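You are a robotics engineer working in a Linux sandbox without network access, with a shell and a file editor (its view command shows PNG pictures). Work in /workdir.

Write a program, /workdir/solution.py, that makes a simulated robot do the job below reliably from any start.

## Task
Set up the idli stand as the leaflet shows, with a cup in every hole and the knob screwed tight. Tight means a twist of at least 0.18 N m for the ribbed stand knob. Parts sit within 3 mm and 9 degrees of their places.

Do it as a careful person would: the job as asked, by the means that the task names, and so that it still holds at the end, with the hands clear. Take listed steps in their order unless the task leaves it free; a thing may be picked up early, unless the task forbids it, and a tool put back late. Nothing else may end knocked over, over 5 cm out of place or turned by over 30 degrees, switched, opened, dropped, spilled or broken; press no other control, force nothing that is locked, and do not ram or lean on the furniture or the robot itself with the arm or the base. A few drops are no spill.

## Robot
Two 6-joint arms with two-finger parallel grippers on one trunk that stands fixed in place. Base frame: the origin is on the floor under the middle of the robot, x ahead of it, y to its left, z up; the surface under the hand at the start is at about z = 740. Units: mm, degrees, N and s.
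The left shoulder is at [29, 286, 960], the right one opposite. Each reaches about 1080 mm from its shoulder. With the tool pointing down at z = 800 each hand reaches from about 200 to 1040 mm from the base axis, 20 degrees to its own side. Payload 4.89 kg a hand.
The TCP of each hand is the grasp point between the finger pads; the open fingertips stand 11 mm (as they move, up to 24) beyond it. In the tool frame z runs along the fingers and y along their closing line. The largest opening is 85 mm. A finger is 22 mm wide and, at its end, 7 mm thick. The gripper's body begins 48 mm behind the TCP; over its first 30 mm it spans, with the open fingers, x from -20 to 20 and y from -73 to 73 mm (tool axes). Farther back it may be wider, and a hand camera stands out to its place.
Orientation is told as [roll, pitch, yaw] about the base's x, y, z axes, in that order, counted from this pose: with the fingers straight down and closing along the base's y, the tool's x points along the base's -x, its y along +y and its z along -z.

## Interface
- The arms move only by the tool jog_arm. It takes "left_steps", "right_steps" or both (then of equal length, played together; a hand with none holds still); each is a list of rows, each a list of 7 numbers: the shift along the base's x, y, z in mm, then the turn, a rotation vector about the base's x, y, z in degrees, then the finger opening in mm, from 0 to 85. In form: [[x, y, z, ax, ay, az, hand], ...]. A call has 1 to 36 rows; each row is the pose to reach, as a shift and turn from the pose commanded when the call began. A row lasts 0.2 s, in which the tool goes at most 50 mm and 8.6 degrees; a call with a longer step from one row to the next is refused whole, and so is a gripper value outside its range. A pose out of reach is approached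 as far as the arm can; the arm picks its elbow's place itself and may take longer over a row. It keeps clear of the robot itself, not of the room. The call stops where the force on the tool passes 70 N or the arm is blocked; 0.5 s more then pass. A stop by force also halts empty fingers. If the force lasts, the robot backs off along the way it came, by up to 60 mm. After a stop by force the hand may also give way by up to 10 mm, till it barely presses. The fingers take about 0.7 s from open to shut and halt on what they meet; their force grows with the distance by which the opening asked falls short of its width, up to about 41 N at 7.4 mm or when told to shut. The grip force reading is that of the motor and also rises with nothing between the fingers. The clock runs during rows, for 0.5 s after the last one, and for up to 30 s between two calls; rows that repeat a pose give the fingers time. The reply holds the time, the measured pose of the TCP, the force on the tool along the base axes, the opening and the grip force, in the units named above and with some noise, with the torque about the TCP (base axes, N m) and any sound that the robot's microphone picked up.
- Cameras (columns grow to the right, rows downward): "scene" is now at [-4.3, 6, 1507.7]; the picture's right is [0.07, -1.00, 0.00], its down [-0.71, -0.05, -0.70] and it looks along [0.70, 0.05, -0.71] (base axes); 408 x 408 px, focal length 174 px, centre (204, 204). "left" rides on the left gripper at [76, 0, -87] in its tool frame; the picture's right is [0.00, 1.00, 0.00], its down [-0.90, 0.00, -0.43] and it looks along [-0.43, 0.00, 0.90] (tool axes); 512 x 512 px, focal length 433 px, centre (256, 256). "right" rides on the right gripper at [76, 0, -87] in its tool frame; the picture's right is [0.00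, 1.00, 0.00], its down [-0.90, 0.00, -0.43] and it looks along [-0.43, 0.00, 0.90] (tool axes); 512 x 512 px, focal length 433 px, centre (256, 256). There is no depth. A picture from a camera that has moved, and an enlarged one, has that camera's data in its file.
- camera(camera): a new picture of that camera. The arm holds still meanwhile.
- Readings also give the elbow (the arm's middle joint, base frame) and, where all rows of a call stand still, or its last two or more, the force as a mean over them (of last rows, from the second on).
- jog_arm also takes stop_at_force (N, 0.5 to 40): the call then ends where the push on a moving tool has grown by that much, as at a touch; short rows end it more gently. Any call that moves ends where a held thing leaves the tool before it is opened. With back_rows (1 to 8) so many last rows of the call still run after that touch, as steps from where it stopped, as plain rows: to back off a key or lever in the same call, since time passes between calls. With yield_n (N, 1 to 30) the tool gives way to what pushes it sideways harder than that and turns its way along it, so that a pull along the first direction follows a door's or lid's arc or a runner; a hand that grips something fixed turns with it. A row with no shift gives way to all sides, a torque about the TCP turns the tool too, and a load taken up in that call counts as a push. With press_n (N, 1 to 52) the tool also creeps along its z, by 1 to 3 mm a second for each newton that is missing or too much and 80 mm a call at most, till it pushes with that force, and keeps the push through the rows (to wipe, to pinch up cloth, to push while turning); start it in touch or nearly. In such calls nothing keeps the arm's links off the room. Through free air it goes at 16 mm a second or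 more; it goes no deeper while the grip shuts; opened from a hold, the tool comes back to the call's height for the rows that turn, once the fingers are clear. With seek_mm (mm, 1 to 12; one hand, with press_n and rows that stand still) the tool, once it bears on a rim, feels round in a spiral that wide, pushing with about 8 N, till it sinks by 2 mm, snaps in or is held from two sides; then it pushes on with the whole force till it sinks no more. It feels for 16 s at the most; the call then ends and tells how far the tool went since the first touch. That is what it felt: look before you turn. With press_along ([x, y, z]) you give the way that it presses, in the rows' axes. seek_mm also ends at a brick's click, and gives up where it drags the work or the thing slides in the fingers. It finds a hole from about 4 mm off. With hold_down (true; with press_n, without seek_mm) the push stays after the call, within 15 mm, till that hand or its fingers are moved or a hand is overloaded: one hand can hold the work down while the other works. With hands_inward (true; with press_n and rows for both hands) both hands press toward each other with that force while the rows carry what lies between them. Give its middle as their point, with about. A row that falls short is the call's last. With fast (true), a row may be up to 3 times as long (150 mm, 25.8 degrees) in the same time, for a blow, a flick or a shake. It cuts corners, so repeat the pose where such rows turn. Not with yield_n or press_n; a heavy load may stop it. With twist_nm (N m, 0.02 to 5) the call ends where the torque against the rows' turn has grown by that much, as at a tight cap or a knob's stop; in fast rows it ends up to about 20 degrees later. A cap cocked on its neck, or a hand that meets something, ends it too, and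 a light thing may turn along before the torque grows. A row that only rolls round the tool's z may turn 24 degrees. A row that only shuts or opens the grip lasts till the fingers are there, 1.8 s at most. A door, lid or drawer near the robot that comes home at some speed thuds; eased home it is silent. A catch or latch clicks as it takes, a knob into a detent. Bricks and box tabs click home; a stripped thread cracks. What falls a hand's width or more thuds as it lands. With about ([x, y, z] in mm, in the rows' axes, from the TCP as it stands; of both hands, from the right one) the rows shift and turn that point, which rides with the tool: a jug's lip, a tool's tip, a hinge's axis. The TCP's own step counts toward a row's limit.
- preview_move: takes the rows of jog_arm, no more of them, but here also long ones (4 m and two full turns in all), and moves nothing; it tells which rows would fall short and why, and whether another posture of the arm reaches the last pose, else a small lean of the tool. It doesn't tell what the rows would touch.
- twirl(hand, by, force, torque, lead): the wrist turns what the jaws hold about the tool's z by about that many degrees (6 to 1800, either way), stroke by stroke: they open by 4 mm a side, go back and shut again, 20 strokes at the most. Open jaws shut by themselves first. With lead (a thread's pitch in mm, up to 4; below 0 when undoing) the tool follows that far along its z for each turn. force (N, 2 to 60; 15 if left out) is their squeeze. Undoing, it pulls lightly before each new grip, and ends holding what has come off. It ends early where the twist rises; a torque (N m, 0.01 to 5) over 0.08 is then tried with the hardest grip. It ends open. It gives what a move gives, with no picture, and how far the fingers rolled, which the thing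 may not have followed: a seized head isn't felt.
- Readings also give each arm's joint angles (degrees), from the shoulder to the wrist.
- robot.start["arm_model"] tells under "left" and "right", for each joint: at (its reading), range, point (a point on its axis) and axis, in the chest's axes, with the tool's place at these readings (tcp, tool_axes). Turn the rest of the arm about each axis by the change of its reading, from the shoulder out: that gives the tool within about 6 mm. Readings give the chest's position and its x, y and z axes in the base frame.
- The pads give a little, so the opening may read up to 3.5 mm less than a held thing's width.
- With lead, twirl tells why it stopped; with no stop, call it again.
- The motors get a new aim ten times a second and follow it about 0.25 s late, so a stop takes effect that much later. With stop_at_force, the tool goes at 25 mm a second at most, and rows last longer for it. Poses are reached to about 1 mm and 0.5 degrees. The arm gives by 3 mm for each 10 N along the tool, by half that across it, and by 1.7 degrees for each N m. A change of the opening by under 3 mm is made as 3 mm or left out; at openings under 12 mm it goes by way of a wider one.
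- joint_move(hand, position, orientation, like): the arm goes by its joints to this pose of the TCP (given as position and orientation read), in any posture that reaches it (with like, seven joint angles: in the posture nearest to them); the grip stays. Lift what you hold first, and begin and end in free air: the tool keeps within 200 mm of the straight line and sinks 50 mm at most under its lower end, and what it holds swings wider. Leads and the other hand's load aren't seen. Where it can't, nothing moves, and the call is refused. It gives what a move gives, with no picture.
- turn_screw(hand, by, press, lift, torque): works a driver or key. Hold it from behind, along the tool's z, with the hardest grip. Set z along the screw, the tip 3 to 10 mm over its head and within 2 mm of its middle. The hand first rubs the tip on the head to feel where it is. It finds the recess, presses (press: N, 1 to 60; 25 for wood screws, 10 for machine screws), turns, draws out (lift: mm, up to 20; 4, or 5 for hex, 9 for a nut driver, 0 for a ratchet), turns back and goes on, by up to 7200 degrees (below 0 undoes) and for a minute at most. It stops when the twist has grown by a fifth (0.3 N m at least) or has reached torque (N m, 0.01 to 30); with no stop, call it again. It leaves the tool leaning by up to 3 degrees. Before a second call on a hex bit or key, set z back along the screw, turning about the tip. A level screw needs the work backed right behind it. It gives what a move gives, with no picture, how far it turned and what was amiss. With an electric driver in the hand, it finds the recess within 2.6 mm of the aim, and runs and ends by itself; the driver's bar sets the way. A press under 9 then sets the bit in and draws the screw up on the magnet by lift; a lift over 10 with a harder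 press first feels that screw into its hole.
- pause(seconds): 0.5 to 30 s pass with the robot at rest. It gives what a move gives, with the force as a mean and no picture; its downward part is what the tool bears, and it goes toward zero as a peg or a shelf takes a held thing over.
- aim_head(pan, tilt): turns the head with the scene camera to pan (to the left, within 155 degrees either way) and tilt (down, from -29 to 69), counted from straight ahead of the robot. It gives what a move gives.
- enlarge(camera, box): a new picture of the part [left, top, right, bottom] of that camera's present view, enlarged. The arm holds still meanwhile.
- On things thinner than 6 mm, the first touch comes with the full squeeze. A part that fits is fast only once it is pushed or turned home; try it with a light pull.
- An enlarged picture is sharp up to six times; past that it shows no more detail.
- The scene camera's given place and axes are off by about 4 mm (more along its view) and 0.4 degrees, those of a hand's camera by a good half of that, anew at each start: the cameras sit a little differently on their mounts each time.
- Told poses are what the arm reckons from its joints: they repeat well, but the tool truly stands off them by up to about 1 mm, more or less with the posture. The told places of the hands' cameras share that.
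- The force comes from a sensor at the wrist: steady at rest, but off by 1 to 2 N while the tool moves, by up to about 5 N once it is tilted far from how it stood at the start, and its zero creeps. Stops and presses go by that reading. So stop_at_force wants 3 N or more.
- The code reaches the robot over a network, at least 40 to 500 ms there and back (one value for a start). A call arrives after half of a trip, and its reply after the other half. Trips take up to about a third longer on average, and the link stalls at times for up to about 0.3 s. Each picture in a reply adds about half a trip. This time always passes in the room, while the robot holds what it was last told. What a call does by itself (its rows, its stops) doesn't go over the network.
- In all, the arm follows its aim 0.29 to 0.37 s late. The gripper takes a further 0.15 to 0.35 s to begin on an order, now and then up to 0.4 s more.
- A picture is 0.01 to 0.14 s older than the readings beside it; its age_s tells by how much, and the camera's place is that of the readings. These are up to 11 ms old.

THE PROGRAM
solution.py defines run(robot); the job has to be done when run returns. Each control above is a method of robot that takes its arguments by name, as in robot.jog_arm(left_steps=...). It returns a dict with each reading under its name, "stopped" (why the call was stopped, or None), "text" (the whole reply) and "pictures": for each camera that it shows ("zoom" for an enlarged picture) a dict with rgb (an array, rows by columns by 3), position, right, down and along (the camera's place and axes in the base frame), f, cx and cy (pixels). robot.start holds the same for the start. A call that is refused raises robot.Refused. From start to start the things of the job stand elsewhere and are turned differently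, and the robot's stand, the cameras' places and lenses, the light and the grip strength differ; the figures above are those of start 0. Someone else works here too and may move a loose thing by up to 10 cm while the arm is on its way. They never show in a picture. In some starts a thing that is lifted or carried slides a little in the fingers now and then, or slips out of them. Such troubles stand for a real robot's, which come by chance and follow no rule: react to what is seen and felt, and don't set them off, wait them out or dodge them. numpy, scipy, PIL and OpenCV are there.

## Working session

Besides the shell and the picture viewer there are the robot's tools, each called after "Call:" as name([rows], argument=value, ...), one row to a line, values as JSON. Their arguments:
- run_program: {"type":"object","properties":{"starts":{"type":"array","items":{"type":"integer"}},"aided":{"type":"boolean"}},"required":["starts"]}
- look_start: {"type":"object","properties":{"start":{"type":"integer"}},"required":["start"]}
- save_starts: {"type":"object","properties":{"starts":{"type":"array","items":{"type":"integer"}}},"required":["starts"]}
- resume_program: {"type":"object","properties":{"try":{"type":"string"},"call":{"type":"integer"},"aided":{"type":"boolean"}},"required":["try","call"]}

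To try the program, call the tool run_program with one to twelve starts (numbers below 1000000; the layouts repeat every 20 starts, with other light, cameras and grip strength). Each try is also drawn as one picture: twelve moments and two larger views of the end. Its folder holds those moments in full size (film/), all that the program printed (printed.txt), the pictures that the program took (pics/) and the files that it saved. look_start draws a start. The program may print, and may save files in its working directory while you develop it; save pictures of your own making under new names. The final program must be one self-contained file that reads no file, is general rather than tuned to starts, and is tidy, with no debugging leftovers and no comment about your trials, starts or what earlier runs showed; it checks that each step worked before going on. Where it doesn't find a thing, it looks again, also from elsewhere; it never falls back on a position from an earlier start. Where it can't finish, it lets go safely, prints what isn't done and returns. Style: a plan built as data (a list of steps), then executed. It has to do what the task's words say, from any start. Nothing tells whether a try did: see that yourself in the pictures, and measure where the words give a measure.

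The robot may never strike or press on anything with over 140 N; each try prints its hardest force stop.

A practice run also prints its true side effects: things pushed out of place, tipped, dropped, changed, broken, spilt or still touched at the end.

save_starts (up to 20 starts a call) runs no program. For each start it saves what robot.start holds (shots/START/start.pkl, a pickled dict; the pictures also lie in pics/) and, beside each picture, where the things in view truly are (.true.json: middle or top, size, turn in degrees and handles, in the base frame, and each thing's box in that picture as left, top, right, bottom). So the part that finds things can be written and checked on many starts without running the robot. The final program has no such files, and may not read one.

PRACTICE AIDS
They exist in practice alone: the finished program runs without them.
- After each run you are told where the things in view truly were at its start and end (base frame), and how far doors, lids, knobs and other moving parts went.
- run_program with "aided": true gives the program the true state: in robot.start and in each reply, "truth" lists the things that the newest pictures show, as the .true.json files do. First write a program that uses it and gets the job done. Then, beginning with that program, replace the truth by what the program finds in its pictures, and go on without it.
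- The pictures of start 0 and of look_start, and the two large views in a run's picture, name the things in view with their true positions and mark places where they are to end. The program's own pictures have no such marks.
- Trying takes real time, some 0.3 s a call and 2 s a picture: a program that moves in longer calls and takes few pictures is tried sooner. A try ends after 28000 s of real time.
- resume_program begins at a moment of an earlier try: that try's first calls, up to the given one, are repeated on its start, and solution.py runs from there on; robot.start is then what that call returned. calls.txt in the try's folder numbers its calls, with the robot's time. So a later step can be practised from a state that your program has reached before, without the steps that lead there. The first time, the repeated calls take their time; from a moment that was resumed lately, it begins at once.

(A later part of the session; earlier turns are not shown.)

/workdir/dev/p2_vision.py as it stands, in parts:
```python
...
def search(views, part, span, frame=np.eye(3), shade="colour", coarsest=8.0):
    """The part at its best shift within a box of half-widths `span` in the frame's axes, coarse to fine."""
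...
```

Call:
run_program(starts=[1,5,13], aided=true)

```text
start 1: the program ran to its end; ended at 347 s after 140 calls; force stops 0; side effects: id cup7 on the floor; id cup11 on the floor; picture: runs/020_start1/film.png
truly, at the start (base frame, mm): idli stand foot middle [700.0, 60.0, 821.0], turned 39.0 degrees; four-hole steamer plate middle [621.0, 435.0, 755.0], turned -90.0 degrees; idli cup middle [597.0, -96.0, 757.0], turned -91.0 degrees; idli cup middle [595.0, -182.0, 757.0], turned -91.0 degrees; idli cup middle [594.0, -268.0, 757.0], turned -91.0 degrees; idli cup middle [593.0, -354.0, 757.0], turned -91.0 degrees; black spacer middle [769.0, 366.0, 756.0], turned 66.0 degrees; four-hole steamer plate middle [621.0, 251.0, 755.0], turned -90.0 degrees; idli cup middle [683.0, -97.0, 757.0], turned -91.0 degrees; idli cup middle [697.0, -173.0, 757.0], turned -171.0 degrees; idli cup middle [696.0, -266.0, 757.0], turned 83.0 degrees; idli cup middle [679.0, -355.0, 757.0], turned -91.0 degrees; black spacer middle [761.0, 471.0, 756.0], turned 73.0 degrees; four-hole steamer plate middle [805.0, 251.0, 755.0], turned -90.0 degrees; idli cup middle [769.0, -98.0, 757.0], turned -91.0 degrees; idli cup middle [857.0, -159.0, 753.0], turned 139.0 degrees
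truly, at the end (base frame, mm): idli stand foot middle [700.0, 60.0, 821.0], turned 39.0 degrees; four-hole steamer plate middle [621.0, 435.0, 755.0], turned -90.0 degrees; idli cup middle [597.0, -95.0, 757.0], turned -85.0 degrees; idli cup middle [664.0, -137.0, 770.0], turned 164.0 degrees; idli cup middle [594.0, -268.0, 757.0], turned -91.0 degrees; idli cup middle [593.0, -354.0, 757.0], turned -91.0 degrees; four-hole steamer plate middle [621.0, 251.0, 755.0], turned -90.0 degrees; idli cup middle [683.0, -97.0, 757.0], turned -91.0 degrees; idli cup middle [697.0, -174.0, 757.0], turned -171.0 degrees; idli cup middle [696.0, -266.0, 757.0], turned 83.0 degrees; four-hole steamer plate middle [805.0, 251.0, 755.0], turned -90.0 degrees; idli cup middle [769.0, -98.0, 757.0], turned -91.0 degrees; idli cup middle [857.0, -159.0, 753.0], turned 139.0 degrees; idli cup middle [893.0, -265.0, 753.0], turned 68.0 degrees; idli cup middle [814.0, 217.0, 13.0], turned 88.0 degrees; ribbed stand knob middle [815.0, 342.0, 760.0], turned -111.0 degrees
spacer from 170 lean 37 (9, 756.0, 0)
spacer from 170 lean 37 (11, 756.0, 0)
spacer from 100 lean 37 (7, 756.0, 0)
knob from 170 lean 37 None
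cup the cup has slipped out of the right hand
cup from 170 lean 15 (86, 757.0, 0)
cup from 100 lean 28 (86, 757.0, 0)
cup from 40 lean 0 (1, 757.0, 0)
cup from 100 lean 40 (83, 769.0, 90)
cup the fingers met something beside the cup

start 5: the program ran to its end; ended at 372 s after 149 calls; force stops 0; side effects: none; picture: runs/020_start5/film.png
truly, at the start (base frame, mm): idli stand foot middle [623.0, 102.0, 821.0], turned -13.0 degrees; black spacer middle [878.0, 472.0, 752.0], turned -120.0 degrees; four-hole steamer plate middle [500.0, 486.0, 755.0], turned -90.0 degrees; idli cup middle [478.0, -40.0, 757.0], turned -90.0 degrees; idli cup middle [478.0, -126.0, 757.0], turned -90.0 degrees; idli cup middle [477.0, -212.0, 757.0], turned -90.0 degrees; idli cup middle [477.0, -298.0, 757.0], turned -90.0 degrees; black spacer middle [838.0, 410.0, 752.0], turned -64.0 degrees; four-hole steamer plate middle [498.0, 302.0, 755.0], turned -90.0 degrees; idli cup middle [564.0, -40.0, 757.0], turned -90.0 degrees; idli cup middle [780.0, -232.0, 753.0], turned 13.0 degrees; idli cup middle [557.0, -106.0, 757.0], turned 0.0 degrees; idli cup middle [563.0, -298.0, 757.0], turned -90.0 degrees; black spacer middle [679.0, 428.0, 756.0], turned -77.0 degrees; four-hole steamer plate middle [682.0, 300.0, 755.0], turned -90.0 degrees; idli cup middle [756.0, -39.0, 753.0], turned 93.0 degrees
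truly, at the end (base frame, mm): idli stand foot middle [623.0, 102.0, 821.0], turned -13.0 degrees; four-hole steamer plate middle [500.0, 486.0, 755.0], turned -90.0 degrees; idli cup middle [488.0, 158.0, 753.0], turned -53.0 degrees; idli cup middle [478.0, -126.0, 757.0], turned -90.0 degrees; idli cup middle [477.0, -212.0, 757.0], turned -90.0 degrees; idli cup middle [479.0, -292.0, 757.0], turned -85.0 degrees; four-hole steamer plate middle [498.0, 302.0, 755.0], turned -90.0 degrees; idli cup middle [564.0, -40.0, 757.0], turned -90.0 degrees; idli cup middle [780.0, -232.0, 753.0], turned 3.0 degrees; idli cup middle [557.0, -106.0, 757.0], turned 0.0 degrees; idli cup middle [563.0, -298.0, 757.0], turned -90.0 degrees; four-hole steamer plate middle [682.0, 300.0, 755.0], turned -90.0 degrees; idli cup middle [756.0, -109.0, 753.0], turned -122.0 degrees; idli cup middle [865.0, -254.0, 753.0], turned 48.0 degrees; idli cup middle [649.0, -212.0, 757.0], turned -90.0 degrees; idli cup middle [648.0, -298.0, 757.0], turned -90.0 degrees
spacer from 40 lean 37 (1, 756.0, 0)
spacer from 170 lean 37 (75, 752.0, 0)
spacer from 100 lean 37 (77, 752.0, 180)
knob from 170 lean 37 None
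cup from 170 lean 0 (2, 753.0, 0)
cup from 170 lean 15 (87, 757.0, 0)
cup from 170 lean 28 (82, 753.0, 0)
cup from 170 lean 0 (85, 757.0, 0)
cup from 170 lean 40 (70, 753.0, 0)
cup from 40 lean 15 (7, 757.0, 0)

start 13: the program ran to its end; ended at 396 s after 151 calls; force stops 0; side effects: none; picture: runs/020_start13/film.png
truly, at the start (base frame, mm): idli stand foot middle [681.0, 169.0, 821.0], turned -98.0 degrees; black spacer middle [785.0, 572.0, 756.0], turned -168.0 degrees; four-hole steamer plate middle [621.0, 535.0, 755.0], turned -90.0 degrees; idli cup middle [602.0, 2.0, 757.0], turned -90.0 degrees; idli cup middle [602.0, -84.0, 757.0], turned -90.0 degrees; idli cup middle [602.0, -170.0, 757.0], turned -90.0 degrees; idli cup middle [602.0, -256.0, 757.0], turned -90.0 degrees; black spacer middle [939.0, 388.0, 752.0], turned 92.0 degrees; four-hole steamer plate middle [621.0, 351.0, 755.0], turned -90.0 degrees; idli cup middle [688.0, 2.0, 757.0], turned -90.0 degrees; idli cup middle [688.0, -84.0, 757.0], turned -90.0 degrees; idli cup middle [688.0, -170.0, 757.0], turned -90.0 degrees; idli cup middle [688.0, -256.0, 757.0], turned -90.0 degrees; black spacer middle [808.0, 469.0, 756.0], turned -111.0 degrees; four-hole steamer plate middle [805.0, 351.0, 755.0], turned -90.0 degrees; idli cup middle [797.0, 16.0, 757.0], turned 160.0 degrees
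truly, at the end (base frame, mm): 
spacer from 100 lean 37 (2, 756.0, 0)
spacer from 40 lean 37 (1, 756.0, 0)
spacer from 100 lean 37 None
knob from 170 lean 37 None
cup from 100 lean 6 None
cup from 100 lean 15 None
cup from 100 lean 28 None
cup from 170 lean 0 None
cup from 100 lean 40 None
cup from 40 lean 15 None
```

```bash
cd /workdir; python3 - <<'EOF'
import cv2,glob,numpy as np,re
ims=[]
for s in (1,5,13):
    fs=[f for f in sorted(glob.glob(f'runs/020_start{s}/pics/*.png')) if re.search('(left|right)',f) and '000_' not in f]
    print(s,[f[-13:] for f in fs])
    ims.append(cv2.resize(cv2.imread(sorted(glob.glob(f'runs/020_start{s}/film/*.png'))[-1])[130:290,90:350] if 0 else cv2.imread(sorted(glob.glob(f'runs/020_start{s}/film/*.png'))[-1]),None,fx=1,fy=1))
h,w=ims[0].shape[:2]; print(h,w)
cv2.imwrite('view/a.jpg',np.vstack([cv2.resize(i[int(.36*h):int(.64*h),int(.2*w):int(.86*w)],(1200,510),interpolation=cv2.INTER_CUBIC) for i in ims]))
EOF
grep -B4 -A2 TROUBLE runs/020_start1/log.txt | cut -c1-190
```

```text
1 ['/055_left.png', '/069_left.png', '/082_left.png', '/096_left.png', '119_right.png', '131_right.png', '/146_left.png', '160_right.png']
5 ['/054_left.png', '/068_left.png', '/082_left.png', '/095_left.png', '109_right.png', '122_right.png', '135_right.png', '/152_left.png', '169_right.png', '/182_left.png']
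13 ['/060_left.png', '/072_left.png', '/086_left.png', '/099_left.png', '114_right.png', '127_right.png', '139_right.png', '/156_left.png', '170_right.png', '/185_left.png']
400 640
[73 t160]    > heard: thud [865.9, 377.1, 953.1] F [-0.3, 0.7, -2.0] M [-0.02, -0.11, -0.1] w 33.1
[75 t161]  take right cup [ 874.4 -255.8  740. ] score 17.7 lean 0 yaw -0
[79 t174]   locate cup [ 878.8 -258.7  740.1] y0.0 tilt0.0 s0.51 err [0.8 1.3 0.1] tilt 0 moved [ 4.4 -3.   0.1]
[83 t181]    > stopped in row 2 (right hand): the held thing left the tool; the commanded pose is now the measured one [878.9, -259.2, 813.3] F [-0.1, 0.1, 0.1] M [0.0, -0.02, -0.01] w 40.1
[83 t181] TROUBLE the cup has slipped out of the right hand
[83 t181]  take right cup [ 763.1 -351.3  744. ] score 15.9 lean 15 yaw -10
[86 t187]   locate cup [ 765.5 -355.3  744.1] y0.0 tilt0.0 s0.56  moved [ 2.3 -4.   0.1]
--
[128 t300]    > heard: thud [583.0, -182.8, 880.6] F [-1.2, 0.1, -0.4] M [0.0, -0.17, -0.06] w 55.2
[130 t301]  take left cup [681.7 -94.2 744. ] score 10.9 lean 15 yaw -30
[136 t337]   locate cup [683.2 -96.7 743.5] y0.0 tilt0.0 s0.59 err [ 0.2  0.3 -0.5] tilt 0 moved [ 1.5 -2.5 -0.5]
[138 t340]    > stopped in row 3 (left hand): touch [673.7, -92.1, 810.2] F [0.3, 0.4, 2.1] M [-0.04, 0.11, -0.03] w 64.3
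[139 t341] TROUBLE the fingers met something beside the cup
```

View /workdir/view/a.jpg

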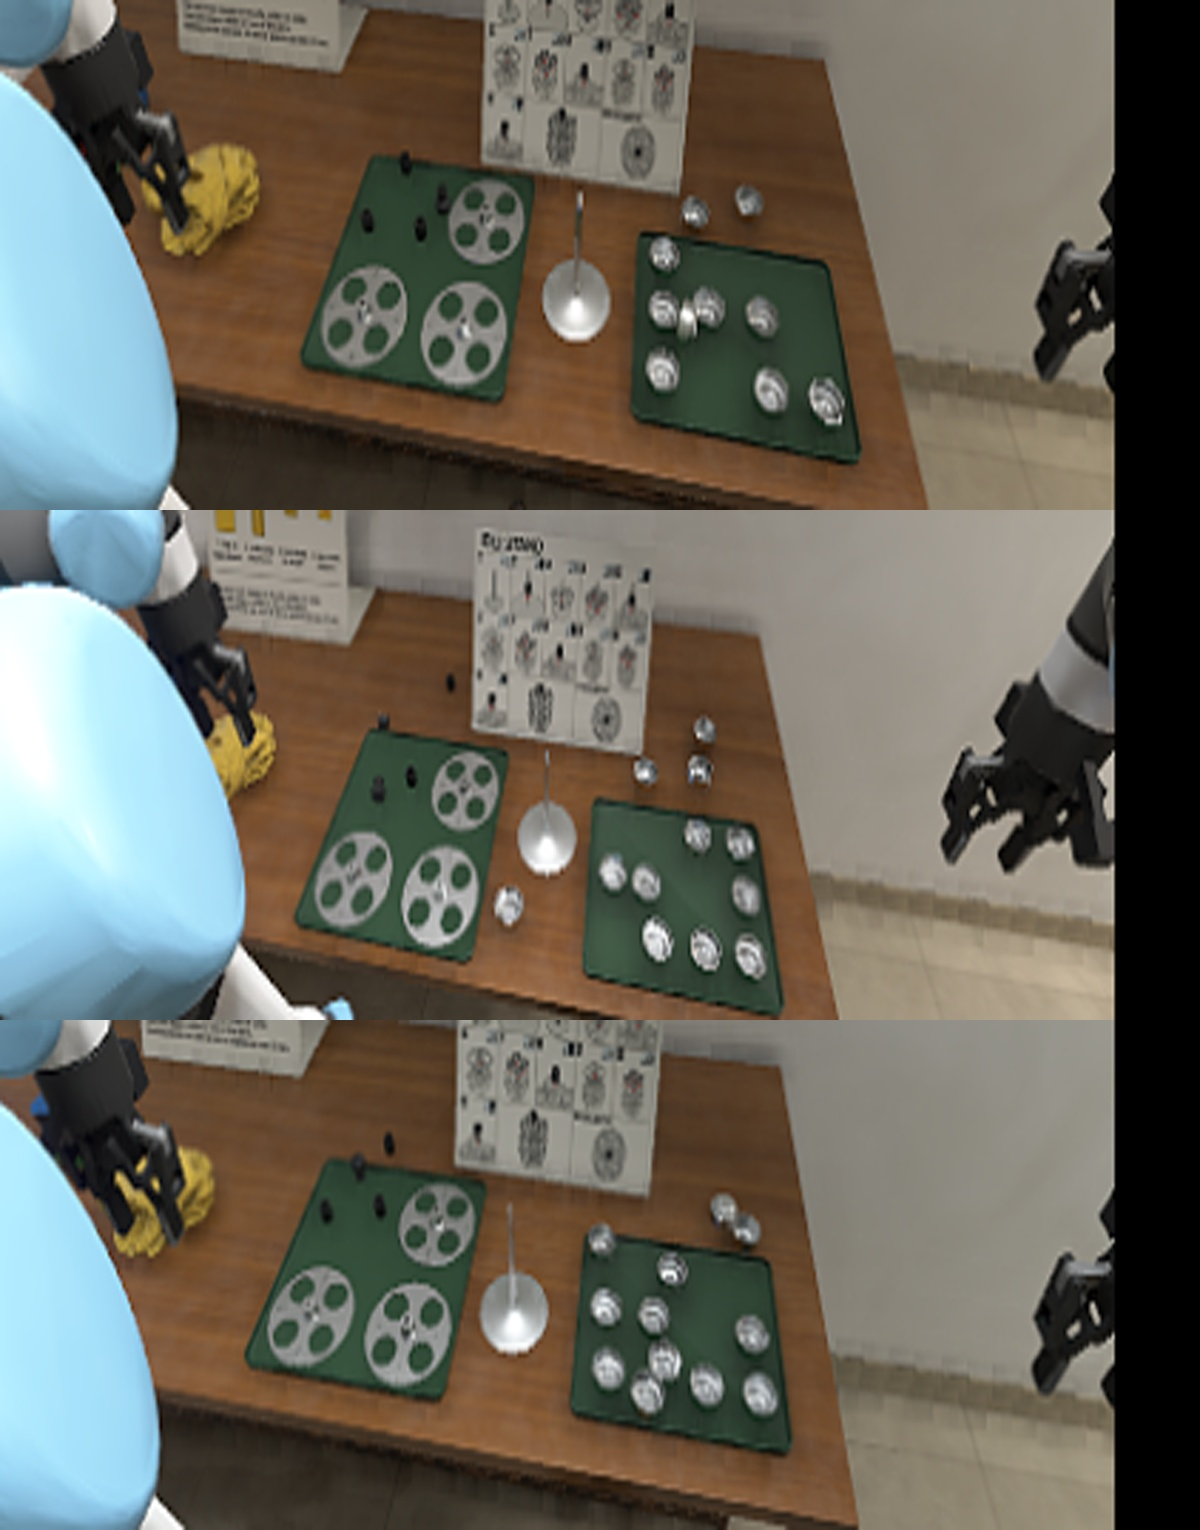

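```bash
cd /workdir && cat dev/build.sh && dev/build.sh final && wc -l solution.py dev/p*.py && sed -n 1,330p solution.py
```

```text
#!/bin/bash
cd /workdir
if [ "$1" = final ]; then cat dev/p[0-9]_*.py > solution.py; else cat dev/p[0-9]_*.py dev/debug.py > solution.py; fi
python3 -m py_compile solution.py && wc -l solution.py; rm -rf __pycache__
1551 solution.py
  1551 solution.py
   288 dev/p1_model.py
   376 dev/p2_vision.py
   139 dev/p3_hand.py
   113 dev/p4_arm.py
   635 dev/p5_job.py
  3102 total
"""Sets up the idli stand as its leaflet shows: three tiers of spacer, plate and four cups, then the knob.

Every part is found by fitting its known outline to camera pictures, is measured again in the fingers, and is
carried all the way to its seat. Lengths are in mm, angles in degrees, forces in N, torques in N m.
"""
from collections import Counter
from copy import copy
from dataclasses import dataclass, replace
from itertools import product

import cv2
import numpy as np
from scipy import ndimage
from scipy.spatial.transform import Rotation

# ---------------------------------------------------------------------------------------------- geometry

UP = np.array([0.0, 0.0, 1.0])


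class Trouble(Exception):
    """Something did not go as it should."""


def unit(vectors):
    return vectors / np.maximum(np.linalg.norm(vectors, axis=-1, keepdims=True), 1e-9)


def dot(a, b):
    return np.einsum("...i,...i", a, b)


def turn(axis, degrees):
    return Rotation.from_euler(axis, degrees, degrees=True).as_matrix()


def rotvec(rot):
    return Rotation.from_matrix(rot).as_rotvec(degrees=True)


def wrap(degrees, period=360.0):
    return (degrees + period / 2) % period - period / 2


def bearing(vector):
    return np.degrees(np.arctan2(vector[1], vector[0]))


def apart(a, b):
    """The level distance between two points."""
    return float(np.hypot(a[0] - b[0], a[1] - b[1]))


def circle(count):
    angle = (np.arange(count) + 0.5) * 2 * np.pi / max(count, 1)
    return np.column_stack([np.cos(angle), np.sin(angle), 0 * angle])


def slab(start, way, low, high):
    """Where lines enter and leave the layer between two values."""
    way = np.where(np.abs(way) < 1e-9, 1e-9, way)
    first, second = (low - start) / way, (high - start) / way
    return np.minimum(first, second), np.maximum(first, second)


def stacked(rows):
    return tuple(np.vstack(column) for column in zip(*rows))


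@dataclass(eq=False)
class Pose:
    pos: np.ndarray
    rot: np.ndarray

    @property
    def yaw(self):
        return bearing(self.rot[:, 0])

    @property
    def tilt(self):
        return np.degrees(np.arccos(np.clip(self.rot[2, 2], -1, 1)))

    def local(self, points):
        return (points - self.pos) @ self.rot

    def world(self, points):
        return self.pos + np.asarray(points) @ self.rot.T

    def shifted(self, shift):
        return replace(self, pos=self.pos + shift)

    def spun(self, degrees):
        return replace(self, rot=self.rot @ turn("z", degrees))

    def tipped(self, spin, point):
        """Turned about a point by a rotation vector."""
        rot = Rotation.from_rotvec(spin, degrees=True).as_matrix()
        return replace(self, pos=point + rot @ (self.pos - point), rot=rot @ self.rot)

    def carry(self, other):
        """A thing that is given in this frame, in the world."""
        return replace(other, pos=self.world(other.pos), rot=self.rot @ other.rot)

    def relative(self, other):
        """A thing that is given in the world, in this frame."""
        return replace(other, pos=self.local(other.pos), rot=self.rot.T @ other.rot)

    def inverse(self):
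        return Pose(-self.pos @ self.rot, self.rot.T)


# ---------------------------------------------------------------------------------------------- the kit

TABLE = 740.0
TRAY = TABLE + 4.0
WORK_AREA = ((330.0, 1150.0), (-600.0, 800.0))

HEIGHT = {"foot": 163.0, "spacer": 24.0, "plate": 22.0, "cup": 26.0, "knob": 32.0}
RADIUS = {"foot": 62.0, "spacer": 11.5, "plate": 76.0, "cup": 26.0, "knob": 15.0}
FOOT_SEAT = 12.0
ROD_SHOULDER = 142.3
ROD_CORNERS = 4.0 * np.sqrt(2) * circle(4)
CUP_SINK, KNOB_SINK = 7.0, 5.0
PITCH = 1.0
HOLES = 47.0 * circle(4)
VENTS = [radius * turn("z", angle)[:, 0] for angle in (0, 90, 180, 270) for radius in (52, 60, 68)]


@dataclass(frozen=True)
class Drum:
    """A cylinder in a part's frame; `edges` names what shows of it: top, bottom, wall."""
    radius: float
    bottom: float
    top: float
    edges: str = "tbw"
    centre: tuple = (0.0, 0.0)
    hollow: bool = False


SHAPES = {
    "foot": [Drum(62, 0, 6, "t"), Drum(4, 6, ROD_SHOULDER, ""), Drum(2.9, 146, 162, "w")],
    "spacer": [Drum(11.45, 0.4, 23.6), Drum(6.6, 23.9, 24, "t", hollow=True)],
    "plate": [Drum(75, 0, 3, "tb"), Drum(10.8, 6, 20.9, "tw")]
    + [Drum(22.5, 0, 3, "tb", tuple(centre[:2]), True) for centre in HOLES]
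    + [Drum(2, 0, 3, "t", tuple(centre[:2]), True) for centre in VENTS],
    "cup": [Drum(26.5, 11.4, 26), Drum(25, 11.9, 26, "tb", hollow=True), Drum(20.7, 10.7, 10.8, "t", hollow=True),
            Drum(21, 7, 10, ""), Drum(16, 0, 7, "")],
    "knob": [Drum(15, 19, 31), Drum(9, 7, 19, "w"), Drum(10.9, 0, 5, "bw")],
}


@dataclass(eq=False)
class Part(Pose):
    """A part at a pose: `pos` is the middle of its underside, the z of `rot` its axis."""
    kind: str
    score: float = 0.0

    @classmethod
    def upright(cls, kind, pos, yaw=0.0):
        return cls(np.array(pos, float), turn("z", yaw), kind)

    @property
    def middle(self):
        return self.world(UP * HEIGHT[self.kind] / 2)

    def solids(self):
        return [drum for drum in SHAPES[self.kind] if not drum.hollow]

    def skin(self):
        """Points on the part's rims and on its thin walls, to keep clear of."""
        rings = [drum.radius * circle(int(1.2 * drum.radius) + 3) + height * UP for drum in self.solids()
                 for height in np.linspace(drum.bottom, drum.top, 2 + int((drum.top - drum.bottom) / 10))]
        return self.world(np.vstack(rings))

    def distance(self, points):
        """How far the points lie from the part; below 0 inside it."""
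        local = self.local(points)
        radial, height = np.hypot(local[:, 0], local[:, 1]), local[:, 2]
        beyond = np.array([[radial - d.radius, np.maximum(d.bottom - height, height - d.top)] for d in self.solids()])
        return (np.linalg.norm(np.maximum(beyond, 0), axis=1) + np.minimum(beyond.max(1), 0)).min(0)

    def hides(self, points, eye):
        """Which of the points the part hides from the eye."""
        start = self.local(points)
        way = self.local(eye) - start
        square = dot(way[:, :2], way[:, :2]) + 1e-9
        closest = -dot(way[:, :2], start[:, :2]) / square
        passing = dot(start[:, :2], start[:, :2]) / square - closest ** 2
        hidden = np.zeros(len(points), bool)
        for drum in self.solids():
            enter, leave = slab(start[:, 2], way[:, 2], drum.bottom + 0.05, drum.top - 0.05)
            half = np.sqrt(np.maximum((drum.radius - 0.1) ** 2 / square - passing, 0))
            enter = np.maximum(np.maximum(enter, closest - half), 0)
            leave = np.minimum(np.minimum(leave, closest + half), 1)
            hit = np.flatnonzero(leave > enter)
            for hole in SHAPES[self.kind]:
                if hole.hollow and hole.bottom <= drum.bottom and hole.radius > 5 and len(hit):
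                    ends = start[hit, :2] + np.stack([enter[hit], leave[hit]])[..., None] * way[hit, :2] - hole.centre
                    hit = hit[np.maximum(*dot(ends, ends)) > (hole.radius + 0.1) ** 2]
            hidden[hit] = True
        return hidden

    def outline(self, eye, spacing):
        """Points on the part's edges as the eye sees them, with their tangents and outward directions."""
        seen_from = self.local(eye)
        reach = np.hypot(*seen_from[:2])
        rows = []
        for drum in SHAPES[self.kind]:
            out = circle(int(min(2 * np.pi * drum.radius / spacing, 96)))
            for letter, height in (("t", drum.top), ("b", drum.bottom)):
                if letter in drum.edges and len(out) >= 6:
                    rim = [*drum.centre, height] + drum.radius * out
                    rows.append((rim, np.cross(UP, out), -out if drum.hollow else out))
            if "w" in drum.edges and reach > 2 * drum.radius:
                heights = np.arange(drum.bottom + spacing / 2, drum.top, spacing)[:, None]
                for side in (-1, 1):
                    out = turn("z", bearing(seen_from) + side * np.degrees(np.arccos(drum.radius / reach)))[:, 0]
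                    rows.append((drum.radius * out + heights * UP, UP + 0 * heights, out + 0 * heights))
        points, along, out = stacked(rows)
        return self.world(points), along @ self.rot.T, out @ self.rot.T


@dataclass(eq=False)
class Stand(Part):
    """The foot, turned as its square rod is, and the parts on it in its own frame."""
    load: tuple = ()

    def members(self):
        return [Part(self.pos, self.rot, "foot")] + [self.carry(part) for part in self.load]

    def skin(self):
        corners = self.world(ROD_CORNERS[:, None] + np.linspace(FOOT_SEAT, ROD_SHOULDER, 14)[:, None] * UP)
        return np.vstack([*corners, *(part.skin() for part in self.members())])

    def distance(self, points):
        return np.min([part.distance(points) for part in self.members()], 0)

    def hides(self, points, eye):
        hidden = np.zeros(len(points), bool)
        for part in reversed(self.members()):
            hidden[~hidden] = part.hides(points[~hidden], eye)
        return hidden

    def outline(self, eye, spacing):
        rows = [part.outline(eye, spacing) for part in self.members()]
        heights = np.arange(FOOT_SEAT + 4, ROD_SHOULDER - 2, spacing)[:, None]
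        across = unit(np.cross(UP, eye - self.pos))
        corners = ROD_CORNERS @ self.rot.T
        for out in (across, -across):
            corner = corners[(corners @ out).argmax()]
            rows.append((self.pos + corner + heights * UP, UP + 0 * heights, out + 0 * heights))
        for first, second in zip(corners, np.roll(corners, 1, 0)):
            if unit(first + second) @ unit((eye - self.pos) * [1, 1, 0]) > 0.3:
                edge = self.pos + ROD_SHOULDER * UP + np.linspace(first, second, 2 + int(12 / spacing))[1:-1]
                rows.append((edge, unit(second - first) + 0 * edge, UP + 0 * edge))
        return stacked(rows)


class Leaflet(Part):
    """The leaflet on its prop, a wedge: `pos` is the middle of its lower edge, and it leans back along its x."""
    HALF_WIDTH, LENGTH, DEPTH = 210.0, 300.0, 195.0
    SLOPE = turn("y", 29)[:, 2]

    def skin(self):
        top = self.LENGTH * self.SLOPE
        ridge = np.vstack([np.linspace(0, 1, 21)[:, None] * top, np.linspace(top, [self.DEPTH, 0, 0], 18)])
        ribs = [ridge + [0, y, 0] for y in np.linspace(-self.HALF_WIDTH, self.HALF_WIDTH, 22)]
        ends = [ridge * [1, 1, share] + [0, side * self.HALF_WIDTH, 0] for share in (0.2, 0.4, 0.6, 0.8) for side in (-1, 1)]
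        return self.world(np.vstack(ribs + ends))

    def hides(self, points, eye):
        start = self.local(points)
        way = self.local(eye) - start
        front = np.array([-self.SLOPE[2], 0.0, self.SLOPE[0]])
        enter, leave = zip(slab(start @ front, way @ front, -1e4, -1), slab(start[:, 0], way[:, 0], 0, self.DEPTH),
                           slab(start[:, 1], way[:, 1], -self.HALF_WIDTH, self.HALF_WIDTH),
                           slab(start[:, 2], way[:, 2], 0, self.LENGTH * self.SLOPE[2]))
        return np.minimum(np.min(leave, 0), 1) > np.maximum(np.max(enter, 0), 0)

    def outline(self, eye, spacing):
        across = np.array([0.0, 1.0, 0.0])
        lower = np.linspace(-self.HALF_WIDTH, self.HALF_WIDTH, 30)[:, None]
        upright = np.linspace(5, 130, 12)[:, None]
        rows = [(lower * across, across + 0 * lower, -self.SLOPE + 0 * lower)]
        for out in (across, -across):
            rows.append((upright * self.SLOPE + self.HALF_WIDTH * out, self.SLOPE + 0 * upright, out + 0 * upright))
        points, along, out = stacked(rows)
        return self.world(points), along @ self.rot.T, out @ self.rot.T


# ---------------------------------------------------------------------------------------------- seeing

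SHADE = {"plate": "pale", "cup": "pale", "spacer": "dark", "knob": "dark"}
LEAST_MATCH = {"leaflet": 0.4, "foot": 0.2, "plate": 0.36, "cup": 0.32, "spacer": 0.3, "knob": 0.3}
CLEAR_MATCH = 0.47
# What to look for from afar: the kinds, and the radius, height and blur of the ring that they show as.
RINGS = ((("plate",), 76, 7, 2.5), (("cup",), 26, 28, 2.5), (("spacer", "knob"), 13, 14, 4.0))


def camera_pose(picture):
    axes = np.column_stack([picture[name] for name in ("right", "down", "along")])
    return Pose(np.array(picture["position"], float), Rotation.from_matrix(axes).as_matrix())


def enlarge(robot, name, camera, point, radius):
    """A new picture of what lies within a radius of a point, from the named camera at its present pose."""
    lens = robot.start["pictures"][name]
    size, local = len(lens["rgb"]), camera.local(point)
    half = int(np.clip(lens["f"] * radius / local[2], size / 10, size / 2))
    middle = np.clip(size / 2 + lens["f"] * local[:2] / local[2], half, size - half).astype(int)
    return robot.enlarge(camera=name, box=[int(value) for value in (*(middle - half), *(middle + half))])["pictures"]["zoom"]


class View:
    """A picture with its camera's pose, corrected by `mount`, and the things that stand in the camera's way."""

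    def __init__(self, picture, mount=np.zeros(6), screens=()):
        camera = camera_pose(picture)
        self.eye = camera.world(mount[:3])
        self.axes = camera.rot @ Rotation.from_rotvec(mount[3:]).as_matrix()
        self.f = float(picture["f"])
        self.centre = np.array([picture["cx"], picture["cy"]], float) - 0.5
        self.rgb = np.asarray(picture["rgb"], np.float32)
        self.smooth = cv2.GaussianBlur(self.rgb, (0, 0), 0.7)
        self.screens = list(screens)
        self.tones = {}

    def behind(self, *screens):
        """This view with more things in the camera's way."""
        view = copy(self)
```

```bash
cd /workdir && sed -n 330,665p solution.py
```

```text
        view = copy(self)
        view.screens = self.screens + list(screens)
        return view

    def tone(self, shade, blur):
        """The picture's smoothed logarithm: in colour, or high where it is pale or where it is dark."""
        level = int(np.clip(round(np.log(max(blur, 0.1) / 0.7) / np.log(1.4)), 0, 9))
        if (shade, level) not in self.tones:
            low, high = self.rgb.min(2), self.rgb.max(2)
            image = {"colour": self.rgb, "pale": low, "dark": 2 * high - low}[shade]
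            image = np.log(image + 25) * (-1 if shade == "dark" else 1)
            self.tones[shade, level] = cv2.GaussianBlur(image, (0, 0), 0.7 * 1.4 ** level)
        return self.tones[shade, level]

    def project(self, points):
        local = (points - self.eye) @ self.axes
        return self.centre + self.f * local[..., :2] / np.maximum(local[..., 2:], 1.0)

    def scale(self, point):
        """Pixels per millimetre at a point."""
        return self.f / max((point - self.eye) @ self.axes[:, 2], 30.0)

    def sight(self, point):
        """Axes whose z runs from the camera to a point."""
        along = unit(point - self.eye)
        down = unit(np.cross(along, self.axes[:, 0]))
        return np.column_stack([np.cross(down, along), down, along])

    def shows(self, points, *more_screens):
        pixels = self.project(points)
        shown = ((pixels > 2) & (pixels < np.array(self.rgb.shape[1::-1]) - 3)).all(-1)
        for screen in (*self.screens, *more_screens):
            shown[shown] = ~screen.hides(points[shown], self.eye)
        return shown

    def edges(self, part, spacing=1.0):
        """The part's edge points that are in view, and their outward normals in the picture."""
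        points, along, out = part.outline(self.eye, np.clip(3.0 / self.scale(part.pos), spacing, 8.0))
        shown = self.shows(points, part)
        points, along, out = points[shown], along[shown], out[shown]
        pixels = self.project(points)
        normal = unit(self.project(points + 0.1 * along) - pixels)[:, ::-1] * [1, -1]
        normal[((self.project(points + 0.1 * out) - pixels) * normal).sum(1) < 0] *= -1
        return points, normal


def sample(image, pixels):
    flat = pixels.reshape(-1, pixels.shape[-2], 2).astype(np.float32, copy=False)
    values = cv2.remap(image, flat, None, cv2.INTER_LINEAR, borderMode=cv2.BORDER_REPLICATE)
    return values.reshape(pixels.shape[:-1] + image.shape[2:])


def contrast(view, points, normal, blur, shade):
    """How clearly the picture has an edge with the given normal at each point, from -1 to 1."""
    pixels, tone = view.project(points).astype(np.float32), view.tone(shade, blur)
    gaps = ((0.6 + 1.2 * blur) * np.array([normal, normal[:, ::-1] * [1, -1]])).astype(np.float32)
    across, along = (sample(tone, pixels - gap) - sample(tone, pixels + gap) for gap in gaps)
    if shade == "colour":
        across, along = np.sqrt(dot(across, across) / 3), np.sqrt(dot(along, along) / 3)
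    return (across - np.abs(along)) / (np.abs(across) + np.abs(along) + 0.12)


def match(view, part, slack=0.5, shade="colour"):
    """How well the picture shows the part at this pose, give or take `slack`."""
    points, normal = view.edges(part)
    if len(points) < 12:
        return 0.0
    return float(contrast(view, points, normal, slack * view.scale(part.pos) / 2, shade).mean())


def search(views, part, span, frame=np.eye(3), shade="colour", coarsest=8.0):
    """The part at its best shift within a box of half-widths `span` in the frame's axes, coarse to fine."""
    span = np.asarray(span, float)
    while span.max() > 0.8:
        step = min(span.max() / (8 if np.count_nonzero(span) < 3 else 4), coarsest)
        grid = np.meshgrid(*[np.arange(-round(s / step), round(s / step) + 1) * step for s in span])
        shifts = np.stack(grid, -1).reshape(-1, 3) @ frame.T
        scores = -0.02 * np.linalg.norm(shifts, axis=1) / span.max()
        for view in views:
            points, normal = view.edges(part, max(2.0, step))
            if len(points) >= 4:
                blur = 0.55 * step * view.scale(part.pos)
                scores += contrast(view, points + shifts[:, None], normal, blur, shade).mean(1)
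        part = part.shifted(shifts[scores.argmax()])
        span = np.minimum(span, 1.5 * step)
    return part


def search_in_sight(view, part, across, along):
    """The part at its best shift across the line of sight and along it, where a shift shows far less."""
    cell = max(1.2, RADIUS[part.kind] / 40)
    rough = search([view], part, (across, across, along / 4), view.sight(part.middle) * [1, 1, 4], coarsest=cell)
    frame = view.sight(rough.middle)
    rough = rough.shifted(frame[:, 2] * ((part.pos - rough.pos) @ frame[:, 2]))
    return search([view], rough, (1.3 * cell, 1.3 * cell, along / 4), frame * [1, 1, 4], coarsest=cell / 3)


def best_turn(views, part, angles, slack, shade="colour"):
    """The part turned about its axis by the best of the angles."""
    return max((part.spun(angle) for angle in angles), key=lambda p: sum(match(view, p, slack, shade) for view in views))


def nearest_edges(view, pixels, normal, reach):
    """For each edge point, the offset along its normal to the likeliest edge in the picture, and a weight."""
    steps = np.arange(-np.ceil(2 * reach) - 4, np.ceil(2 * reach) + 5) * 0.5
    line = pixels[:, None] + steps[:, None] * normal[:, None]
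    side = normal[:, None, ::-1] * [1, -1]
    profile = sum(sample(view.smooth, line + k * side) for k in (-1, 0, 1)) / 3
    profile /= profile.mean(1, keepdims=True) + 25
    slope = np.sqrt(((profile[:, 2:] - profile[:, :-2]) ** 2).mean(2))
    left, mid, right, steps = slope[:, :-2], slope[:, 1:-1], slope[:, 2:], steps[2:-2]
    merit = np.sqrt(mid) * ((mid >= left) & (mid > right)) * np.exp(-0.5 * (steps / (0.7 * reach)) ** 2)
    pick = np.arange(len(pixels)), merit.argmax(1)
    left, mid, right = left[pick], mid[pick], right[pick]
    offset = steps[pick[1]] + 0.25 * np.clip((right - left) / np.maximum(2 * mid - left - right, 1e-6), -1, 1)
    return offset, mid / (mid + 0.03) * (merit[pick] > 0)


def edge_equations(view, part, reach):
    """The part's edge points, their motion in the picture per mm, the motion wanted, and a weight."""
    points, normal = view.edges(part)
    if len(points) < 4:
        return np.zeros((0, 3)), np.zeros((0, 3)), np.zeros(0), np.zeros(0)
    pixels, scale = view.project(points), view.scale(part.pos)
    reach = max(1.5, reach * scale)
    offset, weight = nearest_edges(view, pixels, normal, reach)
    pull = np.stack([((view.project(points + 0.01 * e) - pixels) * normal).sum(1) / 0.01 for e in np.eye(3)], 1)
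    return points, pull, offset, weight / (1 + (offset / (0.4 * reach)) ** 2) / (1 + 0.15 * scale)


def refine(views, part, doubt, frame=np.eye(3)):
    """The part fitted to the pictures' edges. `doubt` bounds its shift and its turn, in the frame's axes."""
    doubt = np.concatenate([doubt[:3], np.radians(doubt[3:])])
    change, fitted = np.zeros(6), part
    for reach in (2.0, 1.5, 1.0, 0.7, 0.5, 0.5):
        matrix, wanted = np.eye(6), -change
        for view in views:
            points, pull, offset, weight = edge_equations(view, fitted, reach)
            rows = np.hstack([pull @ frame, np.cross(points - fitted.pos, pull) @ frame]) * doubt * weight[:, None]
            matrix, wanted = matrix + rows.T @ rows, wanted + rows.T @ (offset * weight)
        change = change + np.linalg.solve(matrix, wanted)
        shift, spin = (change * doubt).reshape(2, 3) @ frame.T
        fitted = replace(part, pos=part.pos + shift, rot=Rotation.from_rotvec(spin).as_matrix() @ part.rot)
    return replace(fitted, score=max(match(view, fitted) for view in views))


def is_seen(part):
    return part.score >= LEAST_MATCH[part.kind]


def settle(view, part, doubt, frame):
    """The part refined for as long as its fit is unclear and still gets better."""
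    part = refine([view], part, doubt, frame)
    while part.score < CLEAR_MATCH and (better := refine([view], part, doubt, frame)).score > part.score + 0.015:
        part = better
    return part


def fit_among(view, expected, variants, span, doubt, frame=np.eye(3)):
    """The part as expected, unless one of the variants, searched for within `span`, fits the picture clearly better."""
    found = settle(view, expected, doubt, frame)
    if found.score < CLEAR_MATCH:
        rough = sorted((search_in_sight(view, variant, span, 10) for variant in variants), key=lambda p: -match(view, p, 1.5))
        best = max((settle(view, guess, doubt, frame) for guess in rough[:4]), key=lambda part: part.score)
        if best.score > found.score + 0.04:
            return best
    return found


def tilted(part, most):
    """The part at the tilts, up to `most`, that it may have when it rests on an edge."""
    angles = (3, 6, 9) if part.kind == "plate" else (4.5, 9, 18, 27)
    rings = [angle * circle(6 * max(count, 1)) for count, angle in enumerate(angles, part.kind == "plate") if angle <= most]
    return [part.tipped(spin, part.world(HEIGHT[part.kind] * UP)) for spin in np.vstack([0 * UP, *rings])]


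def locate(view, part, span):
    """A resting part fitted to a close picture, from a guess that is good to `span`."""
    spin = 3 * (part.kind == "plate")
    part = search_in_sight(view, part, span, 10)
    if spin:
        part = search_in_sight(view, best_turn([view], part, range(-45, 45, 3), 2.0), 6, 10)
    level = refine([view], part, (3, 3, 3, 0, 0, spin))
    leaning = level
    for most, span in ((27, 8), (5, 4)):
        leaning = fit_among(view, leaning, tilted(leaning, most), span, (3, 3, 3, 3, 3, spin))
    return leaning if leaning.score > level.score + 0.04 else level


def on_tray(view, part):
    """Whether the green tray, rather than the brown table, shows round a part."""
    ring = part.middle + (RADIUS[part.kind] + 9) * circle(32)
    ring[:, 2] = TRAY
    ring = ring[view.shows(ring, part)]
    if len(ring) < 4:
        return True
    red, green, _ = sample(view.tone("colour", 1.0), view.project(ring)).T
    return np.median(green - red) > -0.05


def round_spots(view, shade, radius, height, blur, cell=2.5):
    """Places in the work area where the picture shows something round of this size and shade, likeliest first."""
    x, y = np.meshgrid(*[np.arange(low, high, cell) for low, high in WORK_AREA], indexing="ij")
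    points = np.stack([x, y, np.full_like(x, TABLE + height)], -1)
    shown = view.shows(points[::2, ::2].reshape(-1, 3)).reshape(x[::2, ::2].shape).repeat(2, 0).repeat(2, 1)
    if not shown.any():
        return []
    flat = sample(view.tone(shade, view.scale(points[shown].mean(0))), view.project(points))
    slope = np.stack([ndimage.gaussian_filter(flat, blur / cell, order) for order in ((1, 0), (0, 1))]) * blur / cell
    slope *= shown / (np.hypot(*slope) + 0.06)
    half = int(radius / cell) + 2
    offsets = np.mgrid[-half:half + 1, -half:half + 1]
    ring = np.exp(-(np.hypot(*offsets) - radius / cell) ** 2)
    inward = (-offsets / np.maximum(np.hypot(*offsets), 1) * ring / ring.sum()).astype(np.float32)
    score = sum(cv2.filter2D(g, -1, k, borderType=cv2.BORDER_CONSTANT) for g, k in zip(slope, inward))
    peaks = (score == ndimage.maximum_filter(score, int(1.2 * radius / cell))) & (score > 0.3) & shown
    return [np.array([*point[:2], TRAY]) for point in points[peaks][np.argsort(-score[peaks])]]


def resting(view, kind, spot):
    """A part of this kind fitted near a spot, standing on what its surroundings show."""
    span = 16 if SHADE[kind] == "dark" else 6
    part = search([view], Part.upright(kind, spot), (span, span, 0), shade=SHADE[kind])
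    if kind == "plate":
        part = best_turn([view], part, range(-45, 45, 4), 4.0, "pale")
    level = TRAY if on_tray(view, part) else TABLE
    sight = part.middle - view.eye
    part = search([view], part.shifted(sight * (level - part.pos[2]) / sight[2]), (3, 3, 0))
    return refine([view], part, (2, 2, 0, 0, 0, 3 * (kind == "plate")))


def overlaps(part, others):
    return any(apart(part.middle, other.middle) < RADIUS[other.kind] + 0.6 * RADIUS[part.kind] for other in others)


def detect(views, known=()):
    """The parts that the pictures show besides the known ones, large ones first."""
    found = []
    for kinds, *ring in RINGS:
        taken, guesses = [*known, *found], []
        for view in views:
            spots = [spot for spot in round_spots(view, SHADE[kinds[0]], *ring)
                     if not overlaps(Part.upright(kinds[0], spot), taken)]
            guesses += [resting(view, kind, spot) for spot in spots[:20] for kind in kinds]
        for guess in sorted(filter(is_seen, guesses), key=lambda part: -part.score):
            if not overlaps(guess, [*known, *found]):
                found.append(guess)
    return found


def find_leaflet(view):
    """The leaflet's pose from a picture of the table."""
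    guesses = [search([view], Leaflet.upright("leaflet", (x, y, TABLE + 2), yaw), (80, 100, 0), shade="pale")
               for x, y, yaw in product((750, 900, 1050), (-150, 50, 250, 450), range(-12, 13, 6))]
    leaflet = max(guesses, key=lambda guess: match(view, guess, 8.0, "pale"))
    for _ in range(2):
        leaflet = best_turn([view], leaflet, np.arange(-3, 3.1, 0.5), 4.0, "pale")
        leaflet = search([view], leaflet, (12, 12, 0), shade="pale")
    return replace(leaflet, score=match(view, leaflet, 8.0, "pale"))


def find_stand(views, stand):
    """The stand, with what is on it, wherever the pictures show it best."""
    plates = [part for part in stand.load if part.kind == "plate"]
    ring = (RADIUS["plate"], plates[-1].pos[2] + 3) if plates else (RADIUS["foot"], 6)
    guesses = []
    for view in views:
        for spot in [stand.pos, *round_spots(view, "pale", *ring, 2.5)[:3]]:
            guess = search([view], replace(stand, pos=np.array([*spot[:2], TABLE])), (14, 14, 0))
            turns = [guess, best_turn([view], guess, range(-45, 45, 6), 3.0)] if plates else [guess]
            guesses += [refine([view], turned, (2, 2, 0, 0, 0, 3 * bool(plates))) for turned in turns]
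    return max(guesses, key=lambda guess: guess.score)


def fit_stand(view, stand):
    """The stand fitted to a close picture. Seen from one side a small turn looks much like a shift, so the turn is
    varied in ever finer steps, each time with the best shift."""
    spin = 3 * any(part.kind == "plate" for part in stand.load)

    def fitted(guess, span):
        return refine([view], search([view], guess, (span, span, 0)), (2, 2, 1, 0, 0, spin))

    found = fitted(stand, 6)
    if found.score < CLEAR_MATCH:
        guess = search([view], stand, (40, 40, 0), coarsest=3.0)
        other = fitted(best_turn([view], guess, range(-45, 45, 3), 2.0) if spin else guess, 6)
        found = other if other.score > found.score + 0.05 else found
    for step in (4, 2, 1):
        if spin and found.score < CLEAR_MATCH:
            found = max(found, *(fitted(found.spun(angle), step + 1) for angle in (-step, step)), key=lambda p: p.score)
    return found


def rod_turn(views, stand, lowest):
    """The square rod's turn and how clearly it shows, from its edges above a height in pictures from two sides."""
    angles, offsets, shifts = np.arange(-45, 45, 0.5), np.arange(-9, 9, 0.05), np.arange(-2, 2, 0.05)
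    heights = np.arange(lowest, ROD_SHOULDER - 3, 0.5)
    merit = np.zeros(len(angles))
    for view in views:
        toward = (view.eye - stand.pos) * [1, 1, 0]
        frame = np.column_stack([unit(np.cross(UP, toward)), unit(toward)])
        axis = stand.pos + heights[:, None] * UP
        points = axis[view.shows(axis), None] + offsets[:, None] * frame[:, 0]
        if len(points) < 20:
            return stand.yaw, 0.0
        slope = np.gradient(sample(view.tone("colour", 1.0), view.project(points)), 0.05, axis=1)
        slope = np.sqrt((ndimage.uniform_filter1d(slope, 9, axis=0) ** 2).mean(2))
        profile = (slope / (slope + 0.25)).mean(0)
        for index, angle in enumerate(angles):
            across, nearer = (ROD_CORNERS @ turn("z", angle).T @ frame).T
            across = across / (1 - nearer / np.linalg.norm(toward))
            edges = np.array([across.min(), across.max(), across[nearer.argmax()]])
            weights = [1, 1, 0.4 * min(np.abs(edges[:2] - edges[2]).min(), 1)]
            strength = np.interp(edges + shifts[:, None], offsets, profile) - np.median(profile)
            merit[index] += (strength @ weights).max() / len(views)
    return stand.yaw + wrap(angles[merit.argmax()] - stand.yaw, 90), merit.max()


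def calibrate(views, part):
    """How a hand's camera sits on its mount, from pictures of one resting part, and where that part is."""
    spread = np.array([2.5, 2.5, 4, *np.radians([0.25] * 3), 30, 30, 0.5])
    rows, offsets = [], []
    for view in views:
        found = locate(view, part, 20)
        if not is_seen(found):
            raise Trouble(f"the {part.kind} does not show from all sides")
        swing = np.cross(np.eye(3), (found.middle - view.eye) @ view.axes).T
        rows.append(np.hstack([np.eye(3), swing, -view.axes.T]) * spread)
        offsets.append((part.middle - found.middle) @ view.axes)
    rows, offsets = np.vstack(rows), np.concatenate(offsets)
    solution = np.linalg.solve(rows.T @ rows + 0.3 * np.eye(9), rows.T @ offsets)
    if np.abs(rows @ solution - offsets).max() > 3.0:
        raise Trouble(f"the pictures of the {part.kind} disagree")
    solution *= spread
    return solution[:6], part.shifted([*solution[6:8], 0])
```

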